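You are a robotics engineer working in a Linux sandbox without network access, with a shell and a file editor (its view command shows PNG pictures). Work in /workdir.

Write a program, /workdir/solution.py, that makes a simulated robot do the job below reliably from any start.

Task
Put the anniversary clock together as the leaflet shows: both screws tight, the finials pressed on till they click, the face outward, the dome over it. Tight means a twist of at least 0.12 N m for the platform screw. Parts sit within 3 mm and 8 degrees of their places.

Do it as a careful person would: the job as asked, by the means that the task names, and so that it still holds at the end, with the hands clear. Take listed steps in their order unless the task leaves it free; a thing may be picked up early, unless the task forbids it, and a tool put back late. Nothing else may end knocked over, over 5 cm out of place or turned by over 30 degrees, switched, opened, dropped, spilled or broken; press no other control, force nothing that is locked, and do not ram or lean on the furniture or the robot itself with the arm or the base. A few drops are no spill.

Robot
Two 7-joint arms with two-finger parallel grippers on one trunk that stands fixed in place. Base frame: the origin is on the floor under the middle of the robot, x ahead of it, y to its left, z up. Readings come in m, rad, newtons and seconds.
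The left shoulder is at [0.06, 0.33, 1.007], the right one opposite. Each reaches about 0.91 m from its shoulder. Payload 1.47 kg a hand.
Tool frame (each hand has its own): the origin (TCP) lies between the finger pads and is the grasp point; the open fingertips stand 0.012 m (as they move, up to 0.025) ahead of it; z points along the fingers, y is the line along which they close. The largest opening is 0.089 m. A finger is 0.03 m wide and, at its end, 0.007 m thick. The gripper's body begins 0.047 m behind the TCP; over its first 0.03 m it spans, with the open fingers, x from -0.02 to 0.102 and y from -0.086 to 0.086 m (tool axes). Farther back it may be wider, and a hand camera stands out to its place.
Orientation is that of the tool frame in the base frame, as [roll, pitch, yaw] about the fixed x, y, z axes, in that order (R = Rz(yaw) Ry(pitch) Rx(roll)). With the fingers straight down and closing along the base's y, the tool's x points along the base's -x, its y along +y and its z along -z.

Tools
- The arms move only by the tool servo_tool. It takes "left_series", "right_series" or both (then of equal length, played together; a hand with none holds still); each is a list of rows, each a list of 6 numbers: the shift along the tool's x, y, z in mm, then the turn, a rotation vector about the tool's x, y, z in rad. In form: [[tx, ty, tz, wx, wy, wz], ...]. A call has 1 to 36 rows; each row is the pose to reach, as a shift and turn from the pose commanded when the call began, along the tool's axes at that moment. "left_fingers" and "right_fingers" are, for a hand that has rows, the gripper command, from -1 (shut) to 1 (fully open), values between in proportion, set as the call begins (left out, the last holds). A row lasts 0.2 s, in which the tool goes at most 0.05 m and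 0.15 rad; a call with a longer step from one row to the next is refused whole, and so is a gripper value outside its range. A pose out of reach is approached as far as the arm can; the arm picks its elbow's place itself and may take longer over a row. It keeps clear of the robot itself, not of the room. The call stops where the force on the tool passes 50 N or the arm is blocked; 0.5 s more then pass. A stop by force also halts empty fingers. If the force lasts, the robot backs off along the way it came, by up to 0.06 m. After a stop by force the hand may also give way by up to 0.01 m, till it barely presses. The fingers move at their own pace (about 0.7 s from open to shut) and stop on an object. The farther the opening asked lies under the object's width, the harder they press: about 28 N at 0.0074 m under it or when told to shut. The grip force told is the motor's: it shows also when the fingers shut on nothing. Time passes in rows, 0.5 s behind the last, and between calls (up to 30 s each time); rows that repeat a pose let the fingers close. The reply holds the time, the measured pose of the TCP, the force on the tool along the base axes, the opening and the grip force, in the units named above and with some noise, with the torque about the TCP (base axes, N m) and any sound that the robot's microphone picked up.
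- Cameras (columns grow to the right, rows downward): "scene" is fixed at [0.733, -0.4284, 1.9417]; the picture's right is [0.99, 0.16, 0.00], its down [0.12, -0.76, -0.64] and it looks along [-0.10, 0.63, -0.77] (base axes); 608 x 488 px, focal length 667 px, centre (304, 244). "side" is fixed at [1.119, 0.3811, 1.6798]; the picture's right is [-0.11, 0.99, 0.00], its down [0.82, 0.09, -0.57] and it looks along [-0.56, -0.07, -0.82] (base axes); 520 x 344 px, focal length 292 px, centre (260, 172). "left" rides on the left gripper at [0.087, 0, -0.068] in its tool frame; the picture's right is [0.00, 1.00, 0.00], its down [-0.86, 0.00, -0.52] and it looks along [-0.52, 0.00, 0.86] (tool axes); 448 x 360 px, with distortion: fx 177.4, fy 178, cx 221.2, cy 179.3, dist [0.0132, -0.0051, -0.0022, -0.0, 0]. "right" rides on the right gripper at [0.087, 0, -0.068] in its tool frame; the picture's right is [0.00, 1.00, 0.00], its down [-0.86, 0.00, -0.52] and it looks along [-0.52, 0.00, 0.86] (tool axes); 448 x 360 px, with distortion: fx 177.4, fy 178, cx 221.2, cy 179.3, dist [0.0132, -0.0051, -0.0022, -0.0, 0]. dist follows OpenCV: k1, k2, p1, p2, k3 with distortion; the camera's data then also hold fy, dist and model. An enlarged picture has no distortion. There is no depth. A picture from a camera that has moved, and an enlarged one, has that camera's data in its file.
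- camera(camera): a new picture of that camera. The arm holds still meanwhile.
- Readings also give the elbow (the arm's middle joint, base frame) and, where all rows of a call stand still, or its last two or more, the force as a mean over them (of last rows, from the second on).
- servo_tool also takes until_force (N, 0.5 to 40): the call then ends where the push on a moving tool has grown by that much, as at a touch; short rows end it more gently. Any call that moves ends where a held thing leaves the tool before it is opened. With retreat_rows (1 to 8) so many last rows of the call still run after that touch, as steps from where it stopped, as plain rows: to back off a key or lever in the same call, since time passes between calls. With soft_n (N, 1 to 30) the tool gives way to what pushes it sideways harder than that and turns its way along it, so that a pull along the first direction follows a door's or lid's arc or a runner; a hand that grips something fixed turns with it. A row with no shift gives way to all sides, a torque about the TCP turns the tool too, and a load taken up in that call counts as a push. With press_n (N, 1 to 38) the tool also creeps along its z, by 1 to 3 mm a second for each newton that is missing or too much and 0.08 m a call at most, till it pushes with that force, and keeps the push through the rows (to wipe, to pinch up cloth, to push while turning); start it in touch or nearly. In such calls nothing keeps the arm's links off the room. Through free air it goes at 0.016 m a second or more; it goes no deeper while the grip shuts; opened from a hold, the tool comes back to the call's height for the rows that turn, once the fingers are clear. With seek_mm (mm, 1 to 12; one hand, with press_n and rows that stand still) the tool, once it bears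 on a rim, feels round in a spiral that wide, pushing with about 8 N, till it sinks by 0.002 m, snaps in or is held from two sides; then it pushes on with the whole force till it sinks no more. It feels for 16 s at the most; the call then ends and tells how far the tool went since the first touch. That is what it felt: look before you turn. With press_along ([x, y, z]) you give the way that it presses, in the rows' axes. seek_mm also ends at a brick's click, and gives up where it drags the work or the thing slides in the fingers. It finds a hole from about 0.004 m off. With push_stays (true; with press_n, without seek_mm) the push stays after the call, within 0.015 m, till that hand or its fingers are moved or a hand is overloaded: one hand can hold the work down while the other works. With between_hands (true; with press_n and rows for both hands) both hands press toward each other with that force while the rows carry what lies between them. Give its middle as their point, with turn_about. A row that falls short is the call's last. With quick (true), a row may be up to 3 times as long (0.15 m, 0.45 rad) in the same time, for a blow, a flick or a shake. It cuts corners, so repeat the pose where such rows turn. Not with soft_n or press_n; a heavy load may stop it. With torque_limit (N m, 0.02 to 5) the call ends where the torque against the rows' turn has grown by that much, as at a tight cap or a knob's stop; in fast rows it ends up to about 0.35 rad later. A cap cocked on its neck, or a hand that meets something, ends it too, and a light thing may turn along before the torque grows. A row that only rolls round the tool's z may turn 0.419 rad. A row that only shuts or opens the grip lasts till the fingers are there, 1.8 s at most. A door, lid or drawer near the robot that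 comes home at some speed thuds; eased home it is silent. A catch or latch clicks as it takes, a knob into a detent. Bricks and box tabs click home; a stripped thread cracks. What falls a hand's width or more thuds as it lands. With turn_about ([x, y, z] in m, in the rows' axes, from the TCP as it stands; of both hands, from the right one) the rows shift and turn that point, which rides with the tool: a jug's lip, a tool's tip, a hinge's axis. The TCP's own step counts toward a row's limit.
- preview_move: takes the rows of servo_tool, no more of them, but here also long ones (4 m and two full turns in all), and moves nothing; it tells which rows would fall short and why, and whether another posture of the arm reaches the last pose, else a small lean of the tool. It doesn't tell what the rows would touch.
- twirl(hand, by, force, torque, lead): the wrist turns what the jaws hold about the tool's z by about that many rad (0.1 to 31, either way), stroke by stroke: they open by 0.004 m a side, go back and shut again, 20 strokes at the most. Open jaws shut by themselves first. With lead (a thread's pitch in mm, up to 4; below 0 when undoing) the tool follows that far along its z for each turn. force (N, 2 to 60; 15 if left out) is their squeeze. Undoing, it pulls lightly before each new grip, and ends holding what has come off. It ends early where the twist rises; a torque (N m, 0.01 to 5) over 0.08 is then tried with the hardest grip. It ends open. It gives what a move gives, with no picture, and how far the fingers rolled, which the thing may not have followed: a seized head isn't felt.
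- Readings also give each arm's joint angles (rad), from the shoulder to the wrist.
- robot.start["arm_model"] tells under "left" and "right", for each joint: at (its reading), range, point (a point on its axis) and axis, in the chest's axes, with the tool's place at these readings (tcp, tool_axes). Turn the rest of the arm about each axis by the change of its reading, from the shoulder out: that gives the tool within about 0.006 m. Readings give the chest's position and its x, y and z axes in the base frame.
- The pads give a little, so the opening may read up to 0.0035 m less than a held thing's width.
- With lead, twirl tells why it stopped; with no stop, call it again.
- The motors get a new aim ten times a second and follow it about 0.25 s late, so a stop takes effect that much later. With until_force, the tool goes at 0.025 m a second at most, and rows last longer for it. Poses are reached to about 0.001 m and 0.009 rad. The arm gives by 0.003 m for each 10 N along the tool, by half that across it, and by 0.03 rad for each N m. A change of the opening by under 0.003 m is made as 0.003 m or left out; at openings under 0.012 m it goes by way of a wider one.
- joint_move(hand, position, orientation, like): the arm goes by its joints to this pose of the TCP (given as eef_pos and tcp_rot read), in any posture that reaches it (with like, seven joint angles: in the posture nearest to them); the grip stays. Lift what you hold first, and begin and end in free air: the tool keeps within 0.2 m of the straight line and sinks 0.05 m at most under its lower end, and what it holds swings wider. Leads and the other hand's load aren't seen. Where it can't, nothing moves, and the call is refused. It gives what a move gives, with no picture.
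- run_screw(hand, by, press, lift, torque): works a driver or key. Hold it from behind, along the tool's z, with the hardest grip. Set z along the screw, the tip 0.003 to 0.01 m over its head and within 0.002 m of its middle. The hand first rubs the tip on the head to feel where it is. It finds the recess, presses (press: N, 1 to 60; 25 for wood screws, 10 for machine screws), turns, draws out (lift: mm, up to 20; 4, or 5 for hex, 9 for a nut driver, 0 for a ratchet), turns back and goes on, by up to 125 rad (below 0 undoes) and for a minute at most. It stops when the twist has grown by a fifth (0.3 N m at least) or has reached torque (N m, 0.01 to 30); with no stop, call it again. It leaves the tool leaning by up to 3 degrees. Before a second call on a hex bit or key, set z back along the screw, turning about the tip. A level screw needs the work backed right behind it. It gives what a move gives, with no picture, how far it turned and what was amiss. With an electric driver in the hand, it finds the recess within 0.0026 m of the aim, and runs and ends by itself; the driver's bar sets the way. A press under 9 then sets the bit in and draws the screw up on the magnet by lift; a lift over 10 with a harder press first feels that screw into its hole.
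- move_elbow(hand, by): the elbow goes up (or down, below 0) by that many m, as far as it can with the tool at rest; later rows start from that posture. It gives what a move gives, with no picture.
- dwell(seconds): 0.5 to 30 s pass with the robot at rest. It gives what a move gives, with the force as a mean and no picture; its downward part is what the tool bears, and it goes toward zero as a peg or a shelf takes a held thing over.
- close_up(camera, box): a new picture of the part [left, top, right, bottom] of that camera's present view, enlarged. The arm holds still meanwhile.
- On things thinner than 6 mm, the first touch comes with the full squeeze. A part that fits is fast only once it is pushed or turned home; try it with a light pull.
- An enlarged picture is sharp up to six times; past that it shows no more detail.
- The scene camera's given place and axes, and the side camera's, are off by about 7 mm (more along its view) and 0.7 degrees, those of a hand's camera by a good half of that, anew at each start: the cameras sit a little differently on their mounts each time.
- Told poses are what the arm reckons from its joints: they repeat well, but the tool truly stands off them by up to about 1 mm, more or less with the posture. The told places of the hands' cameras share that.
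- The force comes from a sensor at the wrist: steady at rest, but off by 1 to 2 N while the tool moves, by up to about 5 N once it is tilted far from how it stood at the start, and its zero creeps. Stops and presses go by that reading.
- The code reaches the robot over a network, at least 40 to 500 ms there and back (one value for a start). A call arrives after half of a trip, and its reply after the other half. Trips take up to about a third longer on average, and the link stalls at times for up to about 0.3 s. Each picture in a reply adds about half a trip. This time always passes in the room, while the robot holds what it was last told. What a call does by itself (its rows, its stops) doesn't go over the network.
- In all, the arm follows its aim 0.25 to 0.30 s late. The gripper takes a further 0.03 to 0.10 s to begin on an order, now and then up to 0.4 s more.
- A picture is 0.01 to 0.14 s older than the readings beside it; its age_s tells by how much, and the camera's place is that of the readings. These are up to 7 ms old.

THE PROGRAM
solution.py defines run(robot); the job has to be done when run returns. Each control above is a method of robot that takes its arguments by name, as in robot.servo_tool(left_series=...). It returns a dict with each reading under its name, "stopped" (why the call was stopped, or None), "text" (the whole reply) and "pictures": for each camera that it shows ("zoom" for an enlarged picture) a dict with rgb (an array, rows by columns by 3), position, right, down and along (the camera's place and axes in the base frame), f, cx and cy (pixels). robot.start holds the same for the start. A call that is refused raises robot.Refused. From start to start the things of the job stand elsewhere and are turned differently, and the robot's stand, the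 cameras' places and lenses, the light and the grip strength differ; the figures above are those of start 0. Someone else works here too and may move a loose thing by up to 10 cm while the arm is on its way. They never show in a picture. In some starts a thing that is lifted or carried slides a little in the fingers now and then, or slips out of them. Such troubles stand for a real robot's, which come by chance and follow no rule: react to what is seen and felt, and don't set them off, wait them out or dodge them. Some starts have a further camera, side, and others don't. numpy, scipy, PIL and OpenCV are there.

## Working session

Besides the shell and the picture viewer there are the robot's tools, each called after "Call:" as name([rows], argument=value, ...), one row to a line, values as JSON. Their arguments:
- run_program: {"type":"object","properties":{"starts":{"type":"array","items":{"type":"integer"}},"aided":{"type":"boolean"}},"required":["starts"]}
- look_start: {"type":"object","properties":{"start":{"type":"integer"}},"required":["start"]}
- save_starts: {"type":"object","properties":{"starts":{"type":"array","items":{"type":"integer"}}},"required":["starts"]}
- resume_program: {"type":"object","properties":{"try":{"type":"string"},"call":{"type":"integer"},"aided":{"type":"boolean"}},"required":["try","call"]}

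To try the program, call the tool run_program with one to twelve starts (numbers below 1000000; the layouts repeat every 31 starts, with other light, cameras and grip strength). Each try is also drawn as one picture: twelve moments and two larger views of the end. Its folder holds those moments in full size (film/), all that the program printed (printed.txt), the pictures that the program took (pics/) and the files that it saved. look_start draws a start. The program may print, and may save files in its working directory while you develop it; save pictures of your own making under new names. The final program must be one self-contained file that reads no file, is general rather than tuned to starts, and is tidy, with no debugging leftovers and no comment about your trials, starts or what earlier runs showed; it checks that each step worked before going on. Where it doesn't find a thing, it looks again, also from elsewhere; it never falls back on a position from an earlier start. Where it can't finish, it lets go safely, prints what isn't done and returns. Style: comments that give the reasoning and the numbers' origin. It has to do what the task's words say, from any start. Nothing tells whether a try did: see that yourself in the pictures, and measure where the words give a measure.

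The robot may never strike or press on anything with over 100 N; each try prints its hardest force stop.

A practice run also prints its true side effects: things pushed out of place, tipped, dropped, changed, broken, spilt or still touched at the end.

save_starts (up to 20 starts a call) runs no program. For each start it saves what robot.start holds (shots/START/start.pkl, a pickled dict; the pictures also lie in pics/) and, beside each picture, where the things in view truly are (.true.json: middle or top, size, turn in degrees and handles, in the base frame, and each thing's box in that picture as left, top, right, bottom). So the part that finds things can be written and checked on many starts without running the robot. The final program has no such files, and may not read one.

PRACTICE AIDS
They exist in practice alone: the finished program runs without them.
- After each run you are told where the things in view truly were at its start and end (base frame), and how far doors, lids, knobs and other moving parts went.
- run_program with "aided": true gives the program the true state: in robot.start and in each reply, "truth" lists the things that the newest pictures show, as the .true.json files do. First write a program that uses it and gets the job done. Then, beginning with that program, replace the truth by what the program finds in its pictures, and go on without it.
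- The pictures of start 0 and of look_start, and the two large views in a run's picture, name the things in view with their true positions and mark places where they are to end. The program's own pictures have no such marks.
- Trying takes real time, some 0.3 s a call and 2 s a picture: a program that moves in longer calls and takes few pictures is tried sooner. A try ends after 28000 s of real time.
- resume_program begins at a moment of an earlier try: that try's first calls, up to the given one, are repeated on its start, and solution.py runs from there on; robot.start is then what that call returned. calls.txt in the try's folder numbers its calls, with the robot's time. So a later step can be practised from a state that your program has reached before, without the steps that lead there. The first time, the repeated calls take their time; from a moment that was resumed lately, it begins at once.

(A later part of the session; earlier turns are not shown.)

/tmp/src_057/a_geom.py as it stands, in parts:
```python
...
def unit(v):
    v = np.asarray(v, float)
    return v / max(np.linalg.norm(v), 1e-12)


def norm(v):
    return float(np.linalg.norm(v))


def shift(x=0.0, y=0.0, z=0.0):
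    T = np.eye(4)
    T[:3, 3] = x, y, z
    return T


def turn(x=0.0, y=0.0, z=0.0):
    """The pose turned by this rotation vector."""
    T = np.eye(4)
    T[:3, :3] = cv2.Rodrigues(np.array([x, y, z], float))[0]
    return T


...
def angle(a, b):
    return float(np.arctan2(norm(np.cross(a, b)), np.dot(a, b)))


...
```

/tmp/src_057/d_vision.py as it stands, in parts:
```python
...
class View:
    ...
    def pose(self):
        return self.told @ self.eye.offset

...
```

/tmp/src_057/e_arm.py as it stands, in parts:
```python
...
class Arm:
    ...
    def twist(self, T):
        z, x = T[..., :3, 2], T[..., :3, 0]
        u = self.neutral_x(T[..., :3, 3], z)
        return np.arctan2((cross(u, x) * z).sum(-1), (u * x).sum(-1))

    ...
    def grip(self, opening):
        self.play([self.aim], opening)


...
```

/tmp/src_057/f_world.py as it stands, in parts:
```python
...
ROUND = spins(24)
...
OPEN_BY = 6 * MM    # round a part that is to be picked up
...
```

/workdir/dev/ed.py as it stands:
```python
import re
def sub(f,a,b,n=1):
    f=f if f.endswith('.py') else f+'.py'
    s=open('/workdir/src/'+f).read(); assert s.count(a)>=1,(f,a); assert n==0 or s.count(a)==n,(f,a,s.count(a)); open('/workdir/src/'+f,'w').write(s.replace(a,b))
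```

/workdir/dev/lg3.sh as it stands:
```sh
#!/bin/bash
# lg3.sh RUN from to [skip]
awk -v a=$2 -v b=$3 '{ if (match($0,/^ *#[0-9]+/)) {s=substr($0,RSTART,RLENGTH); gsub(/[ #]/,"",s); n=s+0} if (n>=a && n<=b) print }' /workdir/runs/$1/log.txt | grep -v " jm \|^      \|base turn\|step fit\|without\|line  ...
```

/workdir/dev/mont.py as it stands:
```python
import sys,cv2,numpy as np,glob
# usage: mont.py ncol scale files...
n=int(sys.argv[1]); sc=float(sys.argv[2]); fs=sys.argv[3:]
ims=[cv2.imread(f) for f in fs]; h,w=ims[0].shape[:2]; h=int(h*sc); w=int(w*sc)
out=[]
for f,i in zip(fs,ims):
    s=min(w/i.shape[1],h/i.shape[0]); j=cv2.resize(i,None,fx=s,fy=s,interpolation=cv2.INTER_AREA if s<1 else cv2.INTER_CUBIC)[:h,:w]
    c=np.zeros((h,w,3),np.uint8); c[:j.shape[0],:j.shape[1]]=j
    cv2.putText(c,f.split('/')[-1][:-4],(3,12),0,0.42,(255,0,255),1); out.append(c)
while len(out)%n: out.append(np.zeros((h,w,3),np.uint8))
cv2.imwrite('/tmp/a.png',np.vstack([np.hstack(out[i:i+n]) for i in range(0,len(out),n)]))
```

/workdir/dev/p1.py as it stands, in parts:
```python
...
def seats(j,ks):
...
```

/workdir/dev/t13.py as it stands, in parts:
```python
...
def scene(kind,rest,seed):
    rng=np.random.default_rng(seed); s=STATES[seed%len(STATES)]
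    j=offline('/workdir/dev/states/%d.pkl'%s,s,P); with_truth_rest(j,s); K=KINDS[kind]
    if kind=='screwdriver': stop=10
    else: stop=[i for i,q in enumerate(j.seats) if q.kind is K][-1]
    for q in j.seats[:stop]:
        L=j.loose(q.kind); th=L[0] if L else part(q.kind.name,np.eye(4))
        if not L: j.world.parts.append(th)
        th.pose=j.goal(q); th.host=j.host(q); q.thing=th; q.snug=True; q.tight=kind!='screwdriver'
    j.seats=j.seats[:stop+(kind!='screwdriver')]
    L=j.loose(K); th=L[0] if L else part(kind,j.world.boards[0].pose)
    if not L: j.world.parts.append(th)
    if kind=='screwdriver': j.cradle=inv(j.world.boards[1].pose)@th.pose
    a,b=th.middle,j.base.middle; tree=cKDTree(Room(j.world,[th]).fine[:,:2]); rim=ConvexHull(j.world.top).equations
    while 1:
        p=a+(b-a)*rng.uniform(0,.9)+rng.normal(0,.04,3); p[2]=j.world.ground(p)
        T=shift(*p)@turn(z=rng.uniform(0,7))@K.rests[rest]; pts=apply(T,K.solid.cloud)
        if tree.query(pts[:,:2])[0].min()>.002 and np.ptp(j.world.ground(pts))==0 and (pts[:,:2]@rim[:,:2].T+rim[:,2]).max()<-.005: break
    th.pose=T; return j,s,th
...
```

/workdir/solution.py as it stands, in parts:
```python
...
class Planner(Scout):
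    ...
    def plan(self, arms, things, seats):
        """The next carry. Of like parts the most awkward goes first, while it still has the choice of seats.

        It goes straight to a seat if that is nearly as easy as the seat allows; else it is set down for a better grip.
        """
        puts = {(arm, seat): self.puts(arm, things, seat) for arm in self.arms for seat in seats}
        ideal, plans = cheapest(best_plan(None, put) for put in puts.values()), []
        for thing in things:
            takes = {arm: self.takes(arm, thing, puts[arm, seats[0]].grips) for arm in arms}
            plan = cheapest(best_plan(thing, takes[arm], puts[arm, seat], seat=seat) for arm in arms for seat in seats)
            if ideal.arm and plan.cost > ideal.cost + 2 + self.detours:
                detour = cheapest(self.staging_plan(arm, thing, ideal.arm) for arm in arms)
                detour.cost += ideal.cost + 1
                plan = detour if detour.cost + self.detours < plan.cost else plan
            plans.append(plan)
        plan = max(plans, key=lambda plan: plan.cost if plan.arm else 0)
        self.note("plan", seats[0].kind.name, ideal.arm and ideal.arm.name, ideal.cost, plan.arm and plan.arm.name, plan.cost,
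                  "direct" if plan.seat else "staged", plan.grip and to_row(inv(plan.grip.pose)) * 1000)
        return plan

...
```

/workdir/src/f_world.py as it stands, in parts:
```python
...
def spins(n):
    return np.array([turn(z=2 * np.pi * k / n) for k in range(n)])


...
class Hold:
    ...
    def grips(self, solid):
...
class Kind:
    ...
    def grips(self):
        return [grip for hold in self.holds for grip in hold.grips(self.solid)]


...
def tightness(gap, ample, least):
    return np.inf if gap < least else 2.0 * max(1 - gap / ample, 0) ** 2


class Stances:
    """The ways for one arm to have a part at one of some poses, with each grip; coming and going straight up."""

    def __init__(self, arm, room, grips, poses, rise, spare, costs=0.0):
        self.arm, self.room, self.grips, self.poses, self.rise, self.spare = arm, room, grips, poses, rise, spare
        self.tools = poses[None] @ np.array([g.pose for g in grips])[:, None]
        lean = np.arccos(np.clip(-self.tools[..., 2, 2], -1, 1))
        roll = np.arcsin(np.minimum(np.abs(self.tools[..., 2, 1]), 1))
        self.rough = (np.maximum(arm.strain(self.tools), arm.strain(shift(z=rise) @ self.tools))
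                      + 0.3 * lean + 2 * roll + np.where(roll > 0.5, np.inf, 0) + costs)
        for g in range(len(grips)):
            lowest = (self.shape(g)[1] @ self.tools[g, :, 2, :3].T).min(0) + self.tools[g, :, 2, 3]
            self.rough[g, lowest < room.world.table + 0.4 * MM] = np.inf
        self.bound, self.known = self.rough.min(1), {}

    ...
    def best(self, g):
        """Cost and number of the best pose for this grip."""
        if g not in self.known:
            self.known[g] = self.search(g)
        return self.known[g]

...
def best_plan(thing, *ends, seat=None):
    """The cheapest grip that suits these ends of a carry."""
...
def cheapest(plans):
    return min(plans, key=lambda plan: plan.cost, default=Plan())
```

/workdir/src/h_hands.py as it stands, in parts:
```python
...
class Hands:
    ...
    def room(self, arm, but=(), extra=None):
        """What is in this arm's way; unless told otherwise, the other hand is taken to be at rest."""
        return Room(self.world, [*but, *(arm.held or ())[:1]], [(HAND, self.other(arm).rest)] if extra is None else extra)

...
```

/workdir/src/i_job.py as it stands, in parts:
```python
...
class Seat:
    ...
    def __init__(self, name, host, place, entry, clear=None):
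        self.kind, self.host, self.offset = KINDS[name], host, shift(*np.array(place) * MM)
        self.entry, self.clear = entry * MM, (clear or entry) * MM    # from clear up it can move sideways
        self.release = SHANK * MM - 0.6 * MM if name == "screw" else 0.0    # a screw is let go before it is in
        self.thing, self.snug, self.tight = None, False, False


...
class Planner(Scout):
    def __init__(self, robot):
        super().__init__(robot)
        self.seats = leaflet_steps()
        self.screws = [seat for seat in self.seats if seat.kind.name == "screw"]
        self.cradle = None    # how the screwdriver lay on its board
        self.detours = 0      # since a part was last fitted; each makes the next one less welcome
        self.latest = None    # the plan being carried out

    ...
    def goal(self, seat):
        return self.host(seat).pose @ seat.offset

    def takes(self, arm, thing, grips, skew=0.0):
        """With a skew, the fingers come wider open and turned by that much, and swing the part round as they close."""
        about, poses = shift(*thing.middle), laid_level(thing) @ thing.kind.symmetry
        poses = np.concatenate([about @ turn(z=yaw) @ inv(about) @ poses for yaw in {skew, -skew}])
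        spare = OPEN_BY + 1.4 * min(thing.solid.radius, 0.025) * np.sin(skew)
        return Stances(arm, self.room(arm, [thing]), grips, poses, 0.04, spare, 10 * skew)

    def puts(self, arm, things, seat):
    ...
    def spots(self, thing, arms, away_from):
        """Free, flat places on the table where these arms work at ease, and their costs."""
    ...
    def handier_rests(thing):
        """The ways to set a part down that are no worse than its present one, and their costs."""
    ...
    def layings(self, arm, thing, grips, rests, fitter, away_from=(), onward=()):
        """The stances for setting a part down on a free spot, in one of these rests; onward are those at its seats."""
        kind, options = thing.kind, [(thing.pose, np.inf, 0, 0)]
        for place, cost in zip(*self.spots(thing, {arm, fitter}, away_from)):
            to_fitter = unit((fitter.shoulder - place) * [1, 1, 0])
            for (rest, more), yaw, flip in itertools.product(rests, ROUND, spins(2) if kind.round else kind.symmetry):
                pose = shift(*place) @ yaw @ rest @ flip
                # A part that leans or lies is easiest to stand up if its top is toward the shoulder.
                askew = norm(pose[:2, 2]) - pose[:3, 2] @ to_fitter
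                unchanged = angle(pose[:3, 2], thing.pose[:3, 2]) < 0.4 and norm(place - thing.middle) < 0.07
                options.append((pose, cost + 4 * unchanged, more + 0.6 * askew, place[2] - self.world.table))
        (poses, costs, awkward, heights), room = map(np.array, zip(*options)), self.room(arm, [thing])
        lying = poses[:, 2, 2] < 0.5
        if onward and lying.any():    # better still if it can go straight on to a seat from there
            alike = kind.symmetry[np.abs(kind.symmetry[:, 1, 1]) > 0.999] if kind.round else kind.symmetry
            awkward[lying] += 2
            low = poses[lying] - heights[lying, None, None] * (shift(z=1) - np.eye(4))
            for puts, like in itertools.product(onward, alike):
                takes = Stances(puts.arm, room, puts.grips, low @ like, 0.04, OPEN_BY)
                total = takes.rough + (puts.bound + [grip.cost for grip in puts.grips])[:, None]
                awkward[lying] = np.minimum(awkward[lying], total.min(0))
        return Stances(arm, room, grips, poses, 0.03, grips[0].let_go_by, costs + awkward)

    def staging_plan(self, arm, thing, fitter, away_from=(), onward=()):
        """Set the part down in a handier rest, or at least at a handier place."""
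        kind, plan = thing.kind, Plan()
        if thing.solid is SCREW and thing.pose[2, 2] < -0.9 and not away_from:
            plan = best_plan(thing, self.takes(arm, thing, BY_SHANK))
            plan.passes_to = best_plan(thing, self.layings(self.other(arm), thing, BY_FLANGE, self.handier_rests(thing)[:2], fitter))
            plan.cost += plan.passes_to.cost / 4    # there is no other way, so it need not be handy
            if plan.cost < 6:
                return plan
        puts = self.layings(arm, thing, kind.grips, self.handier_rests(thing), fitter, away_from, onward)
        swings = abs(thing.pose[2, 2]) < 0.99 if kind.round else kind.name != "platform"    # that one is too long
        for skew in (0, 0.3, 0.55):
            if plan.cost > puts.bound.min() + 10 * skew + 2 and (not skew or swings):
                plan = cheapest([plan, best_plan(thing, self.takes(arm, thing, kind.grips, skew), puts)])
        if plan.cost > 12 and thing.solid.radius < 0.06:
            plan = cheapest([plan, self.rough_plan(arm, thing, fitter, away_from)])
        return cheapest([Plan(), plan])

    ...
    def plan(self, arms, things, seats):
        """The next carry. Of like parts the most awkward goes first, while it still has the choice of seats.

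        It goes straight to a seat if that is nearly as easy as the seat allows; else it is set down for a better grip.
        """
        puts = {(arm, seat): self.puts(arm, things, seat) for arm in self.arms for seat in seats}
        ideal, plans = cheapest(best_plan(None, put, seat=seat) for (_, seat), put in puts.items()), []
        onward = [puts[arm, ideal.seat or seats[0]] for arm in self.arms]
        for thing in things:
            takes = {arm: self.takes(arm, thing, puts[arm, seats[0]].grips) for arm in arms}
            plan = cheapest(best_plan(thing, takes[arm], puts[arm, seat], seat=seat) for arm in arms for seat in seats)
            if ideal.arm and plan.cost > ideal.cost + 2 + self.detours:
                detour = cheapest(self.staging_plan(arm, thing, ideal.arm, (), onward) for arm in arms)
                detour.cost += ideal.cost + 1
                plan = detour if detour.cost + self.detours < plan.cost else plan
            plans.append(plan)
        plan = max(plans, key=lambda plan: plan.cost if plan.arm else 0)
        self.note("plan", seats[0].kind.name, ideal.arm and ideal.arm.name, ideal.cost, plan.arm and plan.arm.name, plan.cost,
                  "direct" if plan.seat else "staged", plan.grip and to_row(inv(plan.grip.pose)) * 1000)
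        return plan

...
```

```bash
cd /workdir; export OMP_NUM_THREADS=1 OPENBLAS_NUM_THREADS=1; cat > /tmp/p.py <<'E'
NOMAIN=1
exec(open('/workdir/dev/t13.py').read())
j,s,th=scene('face',0,1); seat=j.seats[-1]; print('front',-j.goal(seat)[:3,1], j.goal(seat)[:3,3])
for arm in j.arms:
  p=j.puts(arm,[th],seat); G=p.grips; low=np.array([shift(.68,.2,j.world.table)@y@th.kind.rests[0] for y in ROUND]); t=Stances(arm,j.room(arm,[th]),G,low,.04,OPEN_BY)
  for g in range(len(G)):
    if np.isfinite(t.bound[g]): print(arm.name,G[g].pose[:3,2].round(2),G[g].pose[:3,0].round(2),round(G[g].cost,1),round(t.bound[g],1),round(p.bound[g],1),round(p.best(g)[0],1), round(arm.twist(p.tools[g,0]),1))
j,s,th=scene('finial',1,0); seat=j.seats[-1]; arm=j.arms[0]
G=th.kind.grips; low=np.array([shift(.64,.43,j.world.table)@y@th.kind.rests[1] for y in ROUND]); t=Stances(arm,j.room(arm,[th]),G,low,.04,OPEN_BY); l=j.layings(arm,th,G,[(th.kind.rests[0],0)],arm); p=j.puts(arm,[th],seat)
for g in range(len(G)):
    if np.isfinite(t.bound[g]) and (np.isfinite(l.bound[g]) or G[g] in p.grips): print(arm.name,G[g].pose[:3,2].round(2),G[g].pose[:3,0].round(2),round(G[g].cost,1),round(t.bound[g],1),round(l.bound[g],1),round(l.best(g)[0],1),G[g] in p.grips and p.best(p.grips.index(G[g])))
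E
python /tmp/p.py
```

```text
front [ 0.94 -0.34 -0.  ] [0.62 0.03 0.84]
left [ 0.    0.45 -0.89] [-0.   -0.89 -0.45] 1.6 0.3 inf inf -0.1
left [ 0.    0.57 -0.82] [-0.   -0.82 -0.57] 1.7 0.3 inf inf -0.1
left [ 0.    0.71 -0.71] [-0.   -0.71 -0.71] 1.8 0.2 inf inf -0.1
left [-0.    0.87 -0.5 ] [-0.    0.5   0.87] 1.9 0.3 inf inf 3.0
left [-0.  1. -0.] [-0.  0.  1.] 2.1 0.0 inf inf 3.0
left [-0.  1. -0.] [-0.  0.  1.] 2.1 0.0 inf inf 3.0
right [ 0.    0.45 -0.89] [-0.   -0.89 -0.45] 1.6 0.3 inf inf 0.8
right [ 0.    0.57 -0.82] [-0.   -0.82 -0.57] 1.7 0.3 inf inf 0.7
right [ 0.    0.71 -0.71] [-0.   -0.71 -0.71] 1.8 0.2 inf inf 0.7
right [-0.    0.87 -0.5 ] [-0.    0.5   0.87] 1.9 1.1 inf inf -2.5
left [-0.71  0.    0.71] [0.71 0.   0.71] 2.3 0.2 inf inf (inf, None)
left [-0.5   0.    0.87] [0.87 0.   0.5 ] 2.4 0.3 inf inf (inf, None)
left [-0.87  0.   -0.5 ] [-0.5   0.    0.87] 1.4 0.3 inf inf (inf, None)
left [-0.97  0.   -0.26] [-0.26  0.    0.97] 1.3 0.2 inf inf (inf, None)
left [-0.97  0.   -0.26] [-0.26  0.    0.97] 1.6 0.2 inf inf (inf, None)
left [-1.  0. -0.] [-0.  0.  1.] 1.2 0.0 inf inf (inf, None)
left [-1.  0. -0.] [-0.  0.  1.] 1.4 0.0 inf inf (inf, None)
left [-1.  0. -0.] [-0.  0.  1.] 1.8 0.0 inf inf (inf, None)
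left [-1.  0. -0.] [-0.  0.  1.] 1.8 0.0 inf inf (np.float64(0.9752839795033397), np.int64(7))
left [-1.  0. -0.] [-0.  0.  1.] 1.4 0.0 inf inf (np.float64(1.8795141550182541), np.int64(8))
left [-0.97  0.    0.26] [0.26 0.   0.97] 1.9 0.1 inf inf (inf, None)
left [-0.97  0.    0.26] [0.26 0.   0.97] 1.6 0.1 inf inf (inf, None)
left [-0.87  0.    0.5 ] [0.5  0.   0.87] 2.1 0.2 inf inf (inf, None)
left [-1.  0.  0.] [-0. -1.  0.] 1.5 0.0 inf inf (inf, None)
left [-1.  0.  0.] [-0. -1.  0.] 1.8 0.0 inf inf (inf, None)
left [-1.  0.  0.] [-0. -1.  0.] 1.8 0.0 inf inf (inf, None)
left [-1.  0.  0.] [-0. -1.  0.] 2.0 0.0 inf inf (inf, None)
left [-1.  0.  0.] [-0. -1.  0.] 2.0 0.0 inf inf (inf, None)
left [-1.  0.  0.] [-0. -1.  0.] 2.3 0.0 inf inf (inf, None)
left [-1.  0.  0.] [-0. -1.  0.] 2.0 0.0 inf inf (inf, None)
left [-1.  0.  0.] [-0. -1.  0.] 2.3 0.0 inf inf (inf, None)
left [-1.  0.  0.] [-0. -1.  0.] 1.8 0.0 inf inf (inf, None)
left [-1.  0.  0.] [-0. -1.  0.] 2.0 0.0 inf inf (inf, None)
left [-1. -0.  0.] [-0.  1. -0.] 1.5 0.0 inf inf (inf, None)
left [-1. -0.  0.] [-0.  1. -0.] 1.8 0.0 inf inf (inf, None)
left [-1. -0.  0.] [-0.  1. -0.] 1.8 0.0 inf inf (inf, None)
left [-1. -0.  0.] [-0.  1. -0.] 2.0 0.0 inf inf (inf, None)
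left [-1. -0.  0.] [-0.  1. -0.] 2.0 0.0 inf inf (inf, None)
left [-1. -0.  0.] [-0.  1. -0.] 2.3 0.0 inf inf (inf, None)
left [-1. -0.  0.] [-0.  1. -0.] 2.0 0.0 inf inf (inf, None)
left [-1. -0.  0.] [-0.  1. -0.] 2.3 0.0 inf inf (inf, None)
left [-1. -0.  0.] [-0.  1. -0.] 1.8 0.0 inf inf (inf, None)
left [-1. -0.  0.] [-0.  1. -0.] 2.0 0.0 inf inf (inf, None)
```

```bash
cd /workdir; export OMP_NUM_THREADS=1 OPENBLAS_NUM_THREADS=1; python - <<'E'
exec(open('/workdir/dev/ed.py').read())
sub('i_job','''                total = takes.rough + (puts.bound + [grip.cost for grip in puts.grips])[:, None]
                awkward[lying] = np.minimum(awkward[lying], total.min(0))
''','''                for g in np.flatnonzero(np.isfinite(takes.bound + puts.bound)):
                    awkward[lying] = np.minimum(awkward[lying], takes.rough[g] + puts.grips[g].cost + puts.best(g)[0])
''')
sub('i_job','''        onward = [puts[arm, ideal.seat or seats[0]] for arm in self.arms]
''','')
sub('i_job','''ideal.arm, (), onward) for arm in arms)''','''ideal.arm, (), puts.values()) for arm in arms)''')
sub('i_job','''cheapest(best_plan(None, put, seat=seat) for (_, seat), put in puts.items()), []''','''cheapest(best_plan(None, put) for put in puts.values()), []''')
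s=open('/workdir/dev/t13.py').read()
s=s.replace("th.pose=j.goal(q); th.host","th.pose=j.goal(q)@(turn(z=np.pi) if q.kind.name=='movement' and -j.goal(q)[:3,1]@unit(j.goal(q)[:3,3]-j.arms[0].shoulder)>.6 else np.eye(4)); th.host")
open('/workdir/dev/t13.py','w').write(s)
E
cat > /tmp/r1.sh <<'E'
python dev/t13.py face 0,1 6; python dev/t13.py weight 1 24 9
E
cat > /tmp/r2.sh <<'E'
python dev/t13.py finial 1 24;  python dev/t13.py pendulum 2 24 10
E
(timeout 560 bash /tmp/r1.sh > /tmp/o1 2>&1 &  timeout 560 bash /tmp/r2.sh > /tmp/o2 2>&1; wait); cut -c1-150 /tmp/o1 /tmp/o2
```

```text
face 0 0 s0 [424. 546.]: face l4.3  2s
face 0 1 s1 [725. 197.]: face l7.0(t90>90 h0 [724. 170.]) face l6.7(t90>90 h0 [764. 185.]) face l3.9  7s
face 0 2 s2 [711.  89.]: face l10.3(t90>90 h0 [715. 373.]) face l6.9(t90>90 h0 [712. 387.]) face l6.9(t90>90 h0 [715. 373.]) face l6.9(t90>90 h0 [712.
face 0 3 s5 [633. 225.]: face l6.9(t90>90 h0 [768. 188.]) face l6.9(t90>90 h0 [768. 203.]) face l6.8(t90>90 h0 [768. 188.]) face l6.9(t90>90 h0 [768. 
face 0 4 s6 [731. 173.]: face l7.4(t90>90 h0 [676. 368.]) face l4.0  6s
face 0 5 s8 [701. 210.]: face l7.0(t90>90 h0 [674. 368.]) face l4.4  3s
face 1 0 s0 [424. 546.]: face l4.8  2s
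face 1 1 s1 [725. 197.]: face l9.4(t90>90 h0 [724. 170.]) face l9.0(t90>90 h0 [764. 185.]) face l9.0(t90>90 h0 [764. 170.]) face l9.0(t90>90 h0 [764. 
face 1 2 s2 [711.  89.]: face l12.1(t90>90 h0 [715. 373.]) face l4.8  9s
face 1 3 s5 [633. 225.]: face l4.6  2s
face 1 4 s6 [731. 173.]: face l9.8(t90>90 h0 [676. 368.]) face l9.4(t90>90 h0 [672. 382.]) face l9.4(t90>90 h0 [676. 368.]) face l9.4(t90>90 h0 [672. 
face 1 5 s8 [701. 210.]: face l9.3(t90>90 h0 [674. 368.]) face l9.3(t90>90 h0 [671. 383.]) face l9.2(t90>90 h0 [674. 368.]) face l9.3(t90>90 h0 [671. 
weight 1 9 s13 [381. 540.]: weight l5.2(t90>90 h0 [517. 610.]) weight l5.1(t90>90 h0 [531. 618.]) weight l5.1(t90>90 h0 [517. 610.]) weight l5.1(t90>9
weight 1 10 s15 [573. 221.]:  4s
weight 1 11 s16 [705. 370.]:  4s
weight 1 12 s0 [388. 528.]:  3s
weight 1 13 s1 [684.  82.]: weight l5.2(t90>90 h0 [687. 183.]) weig l3.3  11s
weight 1 14 s2 [608. 286.]:  6s
weight 1 15 s5 [609. 363.]: weig l3.1  8s
weight 1 16 s6 [748. 323.]: weight l6.7(t90>90 h0 [622. 208.]) weig r3.0  14s
weight 1 17 s8 [619. 244.]: weight l6.7(t90>90 h0 [585. -38.])  11s
weight 1 18 s9 [622. 311.]:  4s
weight 1 19 s11 [659. 219.]:  4s
weight 1 20 s12 [700. 347.]: weight l5.6(t90>90 h0 [554. -10.])  11s
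weight 1 21 s13 [442. 557.]: weight l5.2(t90>90 h0 [517. 610.]) weight l5.1(t90>90 h0 [531. 618.]) weight l5.1(t90>90 h0 [517. 610.]) weight l5.1(t90>
weight 1 22 s15 [571. 175.]:  5s
weight 1 23 s16 [672. 176.]:  3s
finial 1 0 s0 [558. 340.]: finial l5.5(t90>90 h0 [633. 411.])  4s
finial 1 1 s1 [658. -31.]: dome r1.6(t0>0 h0 [ 734. -249.]) finial l6.9(t90>90 h0 [655. 209.])  14s
finial 1 2 s2 [ 629. -236.]:  3s
finial 1 3 s5 [ 526. -187.]:  3s
finial 1 4 s6 [ 658. -146.]: dome r2.5(t0>0 h0 [ 884. -309.])  12s
finial 1 5 s8 [577.   1.]:  3s
finial 1 6 s9 [ 697. -216.]: dome r2.1(t0>0 h0 [ 754. -429.])  14s
finial 1 7 s11 [ 721. -266.]: fini r3.4  3s
finial 1 8 s12 [ 663. -245.]: fini r3.1  4s
finial 1 9 s13 [483. 325.]: finial l5.8(t90>90 h0 [523. 361.]) fini l3.0  3s
finial 1 10 s15 [607.  16.]: finial l7.7(t90>90 h0 [619. 365.])  17s
finial 1 11 s16 [ 648. -117.]: finial r7.0(t90>90 h0 [567. -46.])  6s
finial 1 12 s0 [697. 278.]:  3s
finial 1 13 s1 [707. -20.]: finial r7.1(t90>90 h0 [577. 169.])  16s
finial 1 14 s2 [581. -52.]:  2s
finial 1 15 s5 [ 652. -137.]: dome r2.2(t0>0 h0 [ 638. -433.])  12s
finial 1 16 s6 [708. -51.]:  3s
finial 1 17 s8 [645.   2.]:  3s
finial 1 18 s9 [ 660. -168.]: dome r2.1(t0>0 h0 [ 754. -429.]) finial r5.4(t90>90 h0 [567. -16.])  12s
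finial 1 19 s11 [684. -78.]: screwd l2.6(t83>83 h0 [820. 113.]) fini r4.3 screwd l1.9(t83>83 h-0 [ 597. -194.])  17s
finial 1 20 s12 [ 699. -312.]: fini r3.2  3s
finial 1 21 s13 [667. 172.]: finial l6.2(t90>90 h0 [603. 452.]) fini l3.0  4s
finial 1 22 s15 [ 618. -199.]: finial r6.6(t90>90 h0 [605.  -9.])  6s
finial 1 23 s16 [669. -52.]: finial l6.8(t90>90 h0 [623. 362.])  5s
pendulum 2 10 s15 [709. 173.]: pendul l6.7(t109>109 h0 [759. 208.]) pendul l6.4(t109>109 h0 [767. 195.]) pendul l6.3(t109>109 h0 [759. 208.]) pendul l
pendulum 2 11 s16 [827. 258.]: pendul l11.3(t109>109 h1 [765. 190.])ROUGH pend r3.8  28s
pendulum 2 12 s0 [457. 591.]: pend l3.1  4s
pendulum 2 13 s1 [662. 164.]: pend l4.6  4s
pendulum 2 14 s2 [704. 205.]: pendul l6.1(t109>109 h0 [697. -10.]) pendul l5.3(t109>109 h0 [700.  12.])  7s
pendulum 2 15 s5 [771. 152.]: pendul l5.3(t109>109 h0 [754. 161.])  4s
pendulum 2 16 s6 [750. 193.]: pendul l6.0(t109>109 h0 [640. 225.])  4s
pendulum 2 17 s8 [651. 204.]: pend r4.9  3s
pendulum 2 18 s9 [628. 204.]:  4s
pendulum 2 19 s11 [765. 190.]: pendul l10.5(t109>109 h1 [731. 172.])ROUGH pend r3.7  29s
pendulum 2 20 s12 [630. 226.]: pendul l5.6(t109>109 h0 [726. 161.])  5s
pendulum 2 21 s13 [490. 561.]: pend l3.2  4s
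pendulum 2 22 s15 [678. 217.]: pend l3.8  4s
pendulum 2 23 s16 [722. 157.]: pendul l11.0(t109>109 h0 [596. 220.]) pendul l6.1(t109>109 h0 [614. 183.]) pend r3.7  25s
```

```bash
cd /workdir; export OMP_NUM_THREADS=1 OPENBLAS_NUM_THREADS=1; cat > /tmp/p.py <<'E'
NOMAIN=1
exec(open('/workdir/dev/t13.py').read())
for kind,rest,seed,place in(('weight',1,9,(.517,.61)),('pendulum',2,10,(.759,.208))):
  j,s,th=scene(kind,rest,seed); seat=j.seats[-1]
  for arm in j.arms:
    G=th.kind.grips; low=np.array([shift(*place,j.world.table)@y@th.kind.rests[rest]@S for y in ROUND for S in (spins(4) if kind=='pendulum' else spins(2))]); t=Stances(arm,j.room(arm,[th]),G,low,.04,OPEN_BY); l=j.layings(arm,th,G,[r for r in j.handier_rests(th) if r[0][2,2]>.5],arm); p=j.puts(arm,[th],seat)
    for g in range(len(G)):
      pb=p.best(p.grips.index(G[g]))[0] if G[g] in p.grips else np.inf
      if np.isfinite(t.bound[g]) and min(l.best(g)[0],pb)<99: print(kind,arm.name,G[g].pose[:3,2].round(2),G[g].pose[:3,0].round(2),'grip',round(G[g].cost,1),'take',round(t.bound[g],1),round(t.best(g)[0],1),'stand',round(l.best(g)[0],1),'put',round(pb,1))
E
python /tmp/p.py
```

```text
weight left [ 0.5   0.   -0.87] [-0.87  0.   -0.5 ] grip 0.8 take 0.3 0.6 stand inf put 2.2
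weight left [ 0.5   0.   -0.87] [-0.87  0.   -0.5 ] grip 1.1 take 0.3 0.6 stand inf put 1.5
weight left [ 0.5   0.   -0.87] [-0.87  0.   -0.5 ] grip 0.6 take 0.3 1.0 stand inf put 1.6
weight left [ 0.5   0.   -0.87] [-0.87  0.   -0.5 ] grip 0.9 take 0.3 0.6 stand 1.5 put 1.0
pendulum left [ 0.   -0.87 -0.5 ] [-0.    0.5  -0.87] grip 0.9 take 0.3 0.8 stand 3.5 put inf
pendulum left [-0.    0.97 -0.26] [-0.    0.26  0.97] grip 1.1 take 0.3 inf stand inf put 2.0
pendulum left [ 0.   -0.71 -0.71] [-0.    0.71 -0.71] grip 0.8 take 0.3 2.2 stand 1.1 put 2.1
pendulum left [ 0.   -0.71 -0.71] [-0.    0.71 -0.71] grip 1.2 take 0.3 1.2 stand 1.0 put 2.1
pendulum left [ 0.   -0.87 -0.5 ] [-0.    0.5  -0.87] grip 1.4 take 0.3 0.3 stand 3.5 put inf
pendulum left [ 0.   -0.93 -0.37] [-0.    0.37 -0.93] grip 1.5 take 0.2 0.2 stand 4.1 put inf
pendulum left [-0.    0.93 -0.37] [-0.    0.37  0.93] grip 1.5 take 0.3 inf stand 1.0 put 1.9
pendulum left [-0.    0.97 -0.26] [-0.    0.26  0.97] grip 1.6 take 0.3 1.2 stand inf put 2.0
pendulum left [-0.  1. -0.] [-0.  0.  1.] grip 1.8 take 0.3 0.3 stand 3.8 put inf
pendulum right [ 0.   -0.71 -0.71] [-0.    0.71 -0.71] grip 0.8 take 0.7 inf stand 0.9 put 1.6
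pendulum right [ 0.   -0.71 -0.71] [-0.    0.71 -0.71] grip 1.2 take 0.7 inf stand 1.2 put 1.6
```

```bash
cd /workdir; export OMP_NUM_THREADS=1 OPENBLAS_NUM_THREADS=1; python - <<'E'
exec(open('/workdir/dev/ed.py').read())
s=open('/workdir/src/i_job.py').read()
a=s.index('        kind, options = thing.kind, [(thing.pose, np.inf, 0, 0)]'); b=s.index('    def staging_plan(')
s=s[:a]+'''        kind, options = thing.kind, [(thing.pose, np.inf, 0)]
        for place, cost in zip(*self.spots(thing, {arm, fitter}, away_from)):
            to_fitter = unit((fitter.shoulder - place) * [1, 1, 0])
            for (rest, more), yaw, flip in itertools.product(rests, ROUND, spins(2) if kind.round else kind.symmetry):
                pose = shift(*place) @ yaw @ rest @ flip
                # A part that leans or lies is easiest to stand up if its top is toward the shoulder.
                askew = norm(pose[:2, 2]) - pose[:3, 2] @ to_fitter
                unchanged = angle(pose[:3, 2], thing.pose[:3, 2]) < 0.4 and norm(place - thing.middle) < 0.07
                options.append((pose, cost + 4 * unchanged, more + 0.6 * askew))
        (poses, costs, awkward), room = map(np.array, zip(*options)), self.room(arm, [thing])
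        # One that is left lying had better be able to go straight on to a seat from there.
        lying, ways = (poses[:, 2, 2] < 0.5) & bool(onward), []
        alike = kind.symmetry[np.abs(kind.symmetry[:, 1, 1]) > 0.999] if kind.round else kind.symmetry
        for puts, like in itertools.product(onward if lying.any() else (), alike):
            takes = Stances(puts.arm, room, puts.grips, poses @ like, 0.04, OPEN_BY)
            ways += [(takes, g, puts.grips[g].cost + puts.best(g)[0])
                     for g in np.flatnonzero(np.isfinite(takes.rough[:, lying].min(1) + puts.bound))]
        awkward, costs = awkward + 2 * lying, costs + lying * self.detours
        hoped = np.where(lying, np.min([awkward] + [takes.rough[g] + rest for takes, g, rest in ways], axis=0), awkward)

        @functools.cache
        def let_down(k):
            best = awkward[k]
            for takes, g, rest in ways if lying[k] else ():
                if takes.rough[g, k] + rest < best:
                    best = min(best, takes.cost(g, k, best - rest) + rest)
            return best - hoped[k]

        return Stances(arm, room, grips, poses, 0.03, grips[0].let_go_by, costs + hoped, let_down)

'''+s[b:]
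open('/workdir/src/i_job.py','w').write(s)
sub('f_world','''    def __init__(self, arm, room, grips, poses, rise, spare, costs=0.0):
        self.arm, self.room, self.grips, self.poses, self.rise, self.spare = arm, room, grips, poses, rise, spare
''','''    def __init__(self, arm, room, grips, poses, rise, spare, costs=0.0, surcharge=lambda k: 0.0):
        self.arm, self.room, self.grips, self.poses, self.rise, self.spare = arm, room, grips, poses, rise, spare
        self.surcharge = surcharge    # the part of a pose's cost that takes long to work out
''')
sub('f_world','''            return np.inf
        return cost
''','''            return np.inf
        return cost + self.surcharge(k) if cost < limit else cost
''')
sub('i_job','(), puts.values()) for arm in arms)','(), list(puts.values())) for arm in arms)')
E
cat > /tmp/r1.sh <<'E'
python dev/t13.py weight 1 24 9; python dev/t13.py movement 1,2,4 4
E
cat > /tmp/r2.sh <<'E'
python dev/t13.py pendulum 2 18 0;  python dev/t13.py finial 1 4
E
(timeout 560 bash /tmp/r1.sh > /tmp/o1 2>&1 &  timeout 560 bash /tmp/r2.sh > /tmp/o2 2>&1; wait); cut -c1-170 /tmp/o1 /tmp/o2
```

```text
weight 1 9 s13 [381. 540.]: weight l5.4(t90>90 h0 [561. 601.])  14s
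weight 1 10 s15 [573. 221.]:  4s
weight 1 11 s16 [705. 370.]:  4s
weight 1 12 s0 [388. 528.]:  3s
weight 1 13 s1 [684.  82.]: weight l5.3(t90>90 h0 [671. 185.])  20s
weight 1 14 s2 [608. 286.]:  6s
weight 1 15 s5 [609. 363.]: weig l3.1  13s
weight 1 16 s6 [748. 323.]: weight l6.8(t90>90 h0 [624. 200.])  23s
weight 1 17 s8 [619. 244.]: weight l6.7(t90>90 h0 [571. -32.])  16s
weight 1 18 s9 [622. 311.]:  4s
weight 1 19 s11 [659. 219.]:  4s
weight 1 20 s12 [700. 347.]: weight l5.8(t90>90 h0 [585. -28.])  14s
weight 1 21 s13 [442. 557.]: weight l5.5(t90>90 h0 [557. 586.])  13s
weight 1 22 s15 [571. 175.]:  4s
weight 1 23 s16 [672. 176.]:  3s
movement 1 0 s0 [575. 354.]: moveme l6.4(t90>90 h0 [616. 482.]) move l3.1  3s
movement 1 1 s1 [ 613. -276.]: dome l3.0(t0>0 h0 [643. 601.])  6s
movement 1 2 s2 [607.  27.]: noway noway moveme l10.5(t90>90 h1 [648. 370.])ROUGH moveme l7.0(t90>90 h0 [642. 403.])  19s
movement 1 3 s5 [ 692. -291.]: dome l3.2(t0>0 h0 [610. 607.]) moveme r6.5(t90>90 h0 [584. -16.])  7s
movement 2 0 s0 [575. 354.]: noway noway moveme l4.9(t90>90 h0 [427. 907.])  5s
movement 2 1 s1 [ 644. -119.]: dome l3.0(t0>0 h0 [643. 601.])  9s
movement 2 2 s2 [607.  27.]: moveme l4.6(t90>90 h0 [634. 392.])  4s
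movement 2 3 s5 [ 692. -291.]: moveme r5.4(t90>90 h0 [602. -50.])  3s
movement 4 0 s0 [575. 354.]: moveme l6.1(t101>101 h0 [632. 444.])  5s
movement 4 1 s1 [ 648. -238.]: moveme l5.2(t101>0 h0 [584. 176.])  4s
movement 4 2 s2 [607.  27.]: noway noway moveme l5.8(t101>101 h0 [693.  -2.])  7s
movement 4 3 s5 [ 692. -291.]: moveme r6.6(t101>101 h0 [590. -18.])  6s
pendulum 2 0 s0 [426. 512.]: pend l3.2  15s
pendulum 2 1 s1 [689. 148.]: pendul l6.8(t109>109 h0 [613. 172.])  9s
pendulum 2 2 s2 [732. 198.]: pendul l9.2(t109>109 h0 [700.  -3.])  57s
pendulum 2 3 s5 [725. 165.]:  13s
pendulum 2 4 s6 [714. 184.]: pendul l6.1(t109>109 h0 [640. 225.])  9s
pendulum 2 5 s8 [644. 206.]: pendul l10.3(t109>109 h1 [649. -47.])ROUGH pend r3.1  43s
pendulum 2 6 s9 [739.  55.]: pend l3.6  12s
pendulum 2 7 s11 [702. 132.]: pendul l7.7(t109>109 h0 [732. 128.]) pend l3.8  50s
pendulum 2 8 s12 [571. 161.]:  7s
pendulum 2 9 s13 [453. 546.]: pendul l6.1(t109>109 h0 [533. 616.])  14s
pendulum 2 10 s15 [709. 173.]: pendul l8.0(t109>109 h0 [707. 175.]) pend l4.0  43s
pendulum 2 11 s16 [827. 258.]: pendul l11.3(t109>109 h1 [765. 190.])ROUGH pend r3.8  47s
pendulum 2 12 s0 [457. 591.]: pend l3.1  7s
pendulum 2 13 s1 [662. 164.]: pend l4.6  8s
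pendulum 2 14 s2 [704. 205.]: pendul l6.5(t109>109 h0 [700.  -3.])  9s
pendulum 2 15 s5 [771. 152.]: pendul l5.8(t109>109 h0 [747. 159.])  10s
pendulum 2 16 s6 [750. 193.]: pendul l6.4(t109>109 h0 [640. 225.])  10s
pendulum 2 17 s8 [651. 204.]: pend r4.9  6s
finial 1 0 s0 [558. 340.]: finial l5.5(t90>90 h0 [633. 411.])  5s
finial 1 1 s1 [658. -31.]: dome r1.6(t0>0 h0 [ 734. -249.]) finial l6.9(t90>90 h0 [655. 209.])  22s
finial 1 2 s2 [ 629. -236.]:  4s
finial 1 3 s5 [ 526. -187.]:  6s
```

```bash
cd /workdir; for r in 3 17 0 10; do echo "== $r"; W=110 dev/lg3.sh 057_start$r 0 9999 | grep -B3 "^TROUBLE" | grep -v "^--"; done
```

```text
== 3
#167 plan weight right 0.6534 left 10.2943 staged [ 19.4 0. 19.49 -0. -1570.8 -0. ]
#176 examine weight [535.8 378.2 747.7] tilt 90.7 0.0172
#180 examine weight [537.3 376.8 749.9] tilt 88.7 0.0722
TROUBLE the weight is not where it was 'bring', 'take', 'examine']
#350 last look weight [627.8 452.7 756.1] tilt 0.0 0.8615 0.9189
#353 grip weight 0.016 0.0155 [ 0. 0.28 -0.2 0.6 0.01 -6.98]
 #354 servo_tool heard None stopped stopped in row 6 (left hand): the held thing left the tool; the commanded 
TROUBLE the weight slipped out of the left hand 'bring', 'take', 'pick', 'move', 'go', 'play', 'use']
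#721 examine screw [ 578.3 -320.6 754. ] tilt 44.9 0.6452
#721 plan screw right 1.2873 None inf staged None
#721 sweep inf
TROUBLE no hand can take the screw as it lay 'bring', 'take']
#814 plan screw right 1.2863 left 1.3381 direct [ 0. 0. 26.53 -0. -3141.59 -0. ]
#824 examine screw [658. 421.2 754.3] tilt 68.2 0.3209
#828 examine screw [661. 420.5 752.7] tilt 72.0 0.2443
TROUBLE the screw is not where it was 'bring', 'take', 'examine']
#929 plan screw right 1.2863 left 1.3305 direct [ 0. 0. 26.53 -0. -3141.59 -0. ]
#937 examine screw [658.2 480.7 754.4] tilt 72.1 0.3297
#940 examine screw [658.3 479.9 753.7] tilt 74.0 0.2996
TROUBLE the screw is not where it was 'bring', 'take', 'examine']
== 17
#431 examine platform [651. 462. 753.3] tilt 180.0 0.0799
#436 pins 0.05
#436 examine platform [649.7 466.4 753.7] tilt 165.7 0.0746
TROUBLE the platform is not where it was 'bring', 'take', 'examine']
#905 plan movement left 0.0979 right 6.5941 staged [ -15. 0. 42.9 -1926.87 1926.87 -516.3 ]
#910 last look movement [ 869.6 -293.7 762. ] tilt 0.0 0.8758 0.7797
#913 grip movement 0.048 0.0524 [ 0.16 0.31 -0.07 -3.77 0.49 4.41]
TROUBLE the fingers closed to 52.4 mm on the movement 'bring', 'take', 'pick', 'grasp']
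#1022 plan movement left 0.0979 right 6.7291 staged [ -21.21 -0. 38.13 -1759.99 1759.99 -729.01]
#1027 last look movement [ 869.3 -292.8 762.3] tilt 0.0 0.8377 0.8636
#1030 grip movement 0.048 0.052 [ 0.3 0.24 0.33 1.9 3.16 -2.5 ]
TROUBLE the fingers closed to 52.0 mm on the movement 'bring', 'take', 'pick', 'grasp']
#1144 plan movement left 0.0979 right 6.7626 staged [ -7. 0. 42.9 -1926.87 1926.87 -516.3 ]
#1148 last look movement [ 869.4 -291.5 762. ] tilt 0.0 0.8385 0.6723
#1151 grip movement 0.048 0.0524 [ 0.39 0.25 -0.5 -2.1 -0.3 0.66]
TROUBLE the fingers closed to 52.4 mm on the movement 'bring', 'take', 'pick', 'grasp']
== 0
#775 stroke [ 0.41 -0.55 -3.33] [-3.08 -2.41 -7.44] 0.2426
#781 blade bit [490.2 409.5 859.4] tilt 0.6 0.9324 [ 0.59 -0.34 -0.17]
#783 host base [451.9 398.4 788.3] tilt 0.1 0.0588 [ 1.67 1.08 -0.01 0. -0. -0. ]
TROUBLE the base is not where it was 'tighten', 'drive', 'measure_host', 'follow']
#1152 host base [447.5 393.6 788.2] tilt 0.1 0.9861 [-0.93 -1.26 -0.11 0.01 -0.01 0. ]
#1158 in hand dome [447.6 393.6 874.7] tilt 0.3 0.7812 [-0.26 0.02 -0.43 -0.72 -2.45 -0.71]
#1160 host base [447.5 393.6 788.2] tilt 0.1 0.0 [0. 0. 0. 0. 0. 0.]
TROUBLE the base is not where it was 'bring', 'insert', 'look', 'measure_host', 'follow']
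== 10
#197 plan weight left 0.7422 left 0.9616 direct [ -11.5 0. 28.89 -0. -3141.59 -0. ]
#206 examine weight [555.2 384.7 758.4] tilt 0.0 0.0155
#209 examine weight [547.9 388.4 764.9] tilt 65.2 0.101
TROUBLE the weight is not where it was 'bring', 'take', 'examine']
#1131 host base [595.3 66.2 788.6] tilt 0.1 0.9685 [ 0.83 -0.44 -0.08 -0.01 -0.02 -0. ]
#1138 in hand dome [596.5 67.3 875.4] tilt 1.4 0.7778 [-0.08 -0.01 -0.28 1.58 23.54 0.92]
#1139 host base [595.3 66.2 788.6] tilt 0.1 0.0 [0. 0. 0. 0. 0. 0.]
TROUBLE the base is not where it was 'bring', 'insert', 'look', 'measure_host', 'follow']
```

```bash
cd /workdir; W=120 dev/lg3.sh 057_start0 1135 1400 "survey" | tail -22; W=120 dev/lg3.sh 057_start0 745 790 | grep -v "stroke \[.*0\.0[0-4]" ; python dev/mont.py 3 1 runs/057_start3/n0721_examine_screw[01].jpg runs/057_start17/n0910_lastlook_movement0.jpg runs/057_start0/n1152_host_base0.jpg runs/057_start0/n1160_host_base0.jpg runs/057_start0/n0783_host_base0.jpg
```

```text
#1139 examine dome [877.6 321.9 842.5] tilt 5.5 0.8764
#1139 plan dome left 0.0086 left 1.5177 direct [-137.52 0. 148.49 0. 2356.19 0. ]
#1142 last look dome [877.6 321.9 842.5] tilt 5.5 0.8031 0.7105
#1145 grip dome 0.022 0.0217 [ 0.3 0.06 -0.2 1.93 -0.54 -1.96]
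#1150 in hand dome [ 448.5 393.7 1014.8] tilt 0.3 0.75 [-0.26 0.02 -0.46 -0.2 -3.73 -0.2 ]
#1152 host base [447.5 393.6 788.2] tilt 0.1 0.9861 [-0.93 -1.26 -0.11 0.01 -0.01 0. ]
#1158 in hand dome [447.6 393.6 874.7] tilt 0.3 0.7812 [-0.26 0.02 -0.43 -0.72 -2.45 -0.71]
#1160 host base [447.5 393.6 788.2] tilt 0.1 0.0 [0. 0. 0. 0. 0. 0.]
TROUBLE the base is not where it was 'bring', 'insert', 'look', 'measure_host', 'follow']
#1165 set down True [0.17 0.13 0.45]
#1262 plan dome left 0.0101 left 1.5471 direct [-137.52 0. 148.49 0. 2356.19 0. ]
#1269 examine dome [880.1 323.1 842.3] tilt 5.3 0.9091
#1269 plan dome left 0.0101 left 1.5549 direct [-137.52 0. 148.49 0. 2356.19 0. ]
#1273 last look dome [880.1 323.1 842.2] tilt 5.3 0.8898 0.8158
#1276 grip dome 0.022 0.0217 [ 0.08 0.34 -0.1 -1.06 3.07 2.38]
#1281 in hand dome [ 448.8 394.1 1014.7] tilt 0.3 0.92 [-0.2 0.02 0.23 -0.46 -2.5 -0.47]
#1283 host base [447.6 393.8 788.1] tilt 0.1 0.9859 [-1.04 -0.31 -0.07 0. -0. -0. ]
#1287 in hand dome [447.7 393.1 874.7] tilt 0.2 0.92 [-0.16 0.01 0.27 -0.83 -2.06 -0.83]
#1289 host base [448.2 395.3 788.2] tilt 0.1 0.8382 [ 1.16 1.27 0.03 0. -0. -0. ]
#1294 lowered True [-0.29 -0.31 0.1 ] [ 0.6 -0.6 -1.6]
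#1298 confirm dome [447.9 395.4 852.2] tilt 0.3 0.8889 [-0.5 -0.39 -1.36 -0.86 7.37 0. ]
#745 blade bit [412.2 379.9 860.2] tilt 0.7 0.9221 [ 1.14 0.91 -0.29]
#746 host base [450.5 396.1 788.3] tilt 0.1 0.931 [ 0.72 1.05 -0.1 0.08 0.16 -0. ]
#749 length -0.1454 [0.5 0.3 0.8] -0.3
#753 blade bit [411.9 381.3 859.8] tilt 0.3 0.9278 [-0.12 0.11 -0.05]
#756 blade bit [412.1 381.2 859.6] tilt 0.2 0.9474 [ 0.14 -0.26 -0.15]
#758 mark bit [411.5 382.1 836. ] tilt 0.1 0.7174 [ 0.2 0.66 -0. ]
#770 stroke [ 0.35 0.17 -3.49] [-3.74 -3.78 -8.15] 0.0688
#771 stroke [ 0.5 0.38 -3.36] [-3.64 -3.3 -7.37] 0.0794
#772 stroke [ 0.5 0.29 -3.35] [-3.15 -2.41 -7.39] 0.0832
#773 stroke [ 0.5 -0.16 -3.39] [-3.18 -2.79 -7.23] 0.1099
#774 stroke [ 0.38 -0.23 -3.47] [-4.08 -2.3 -7.23] 0.1705
#775 stroke [ 0.41 -0.55 -3.33] [-3.08 -2.41 -7.44] 0.2426
#781 blade bit [490.2 409.5 859.4] tilt 0.6 0.9324 [ 0.59 -0.34 -0.17]
#783 host base [451.9 398.4 788.3] tilt 0.1 0.0588 [ 1.67 1.08 -0.01 0. -0. -0. ]
TROUBLE the base is not where it was 'tighten', 'drive', 'measure_host', 'follow']
#788 set down True [ 0.36 0.31 -0.38]
```

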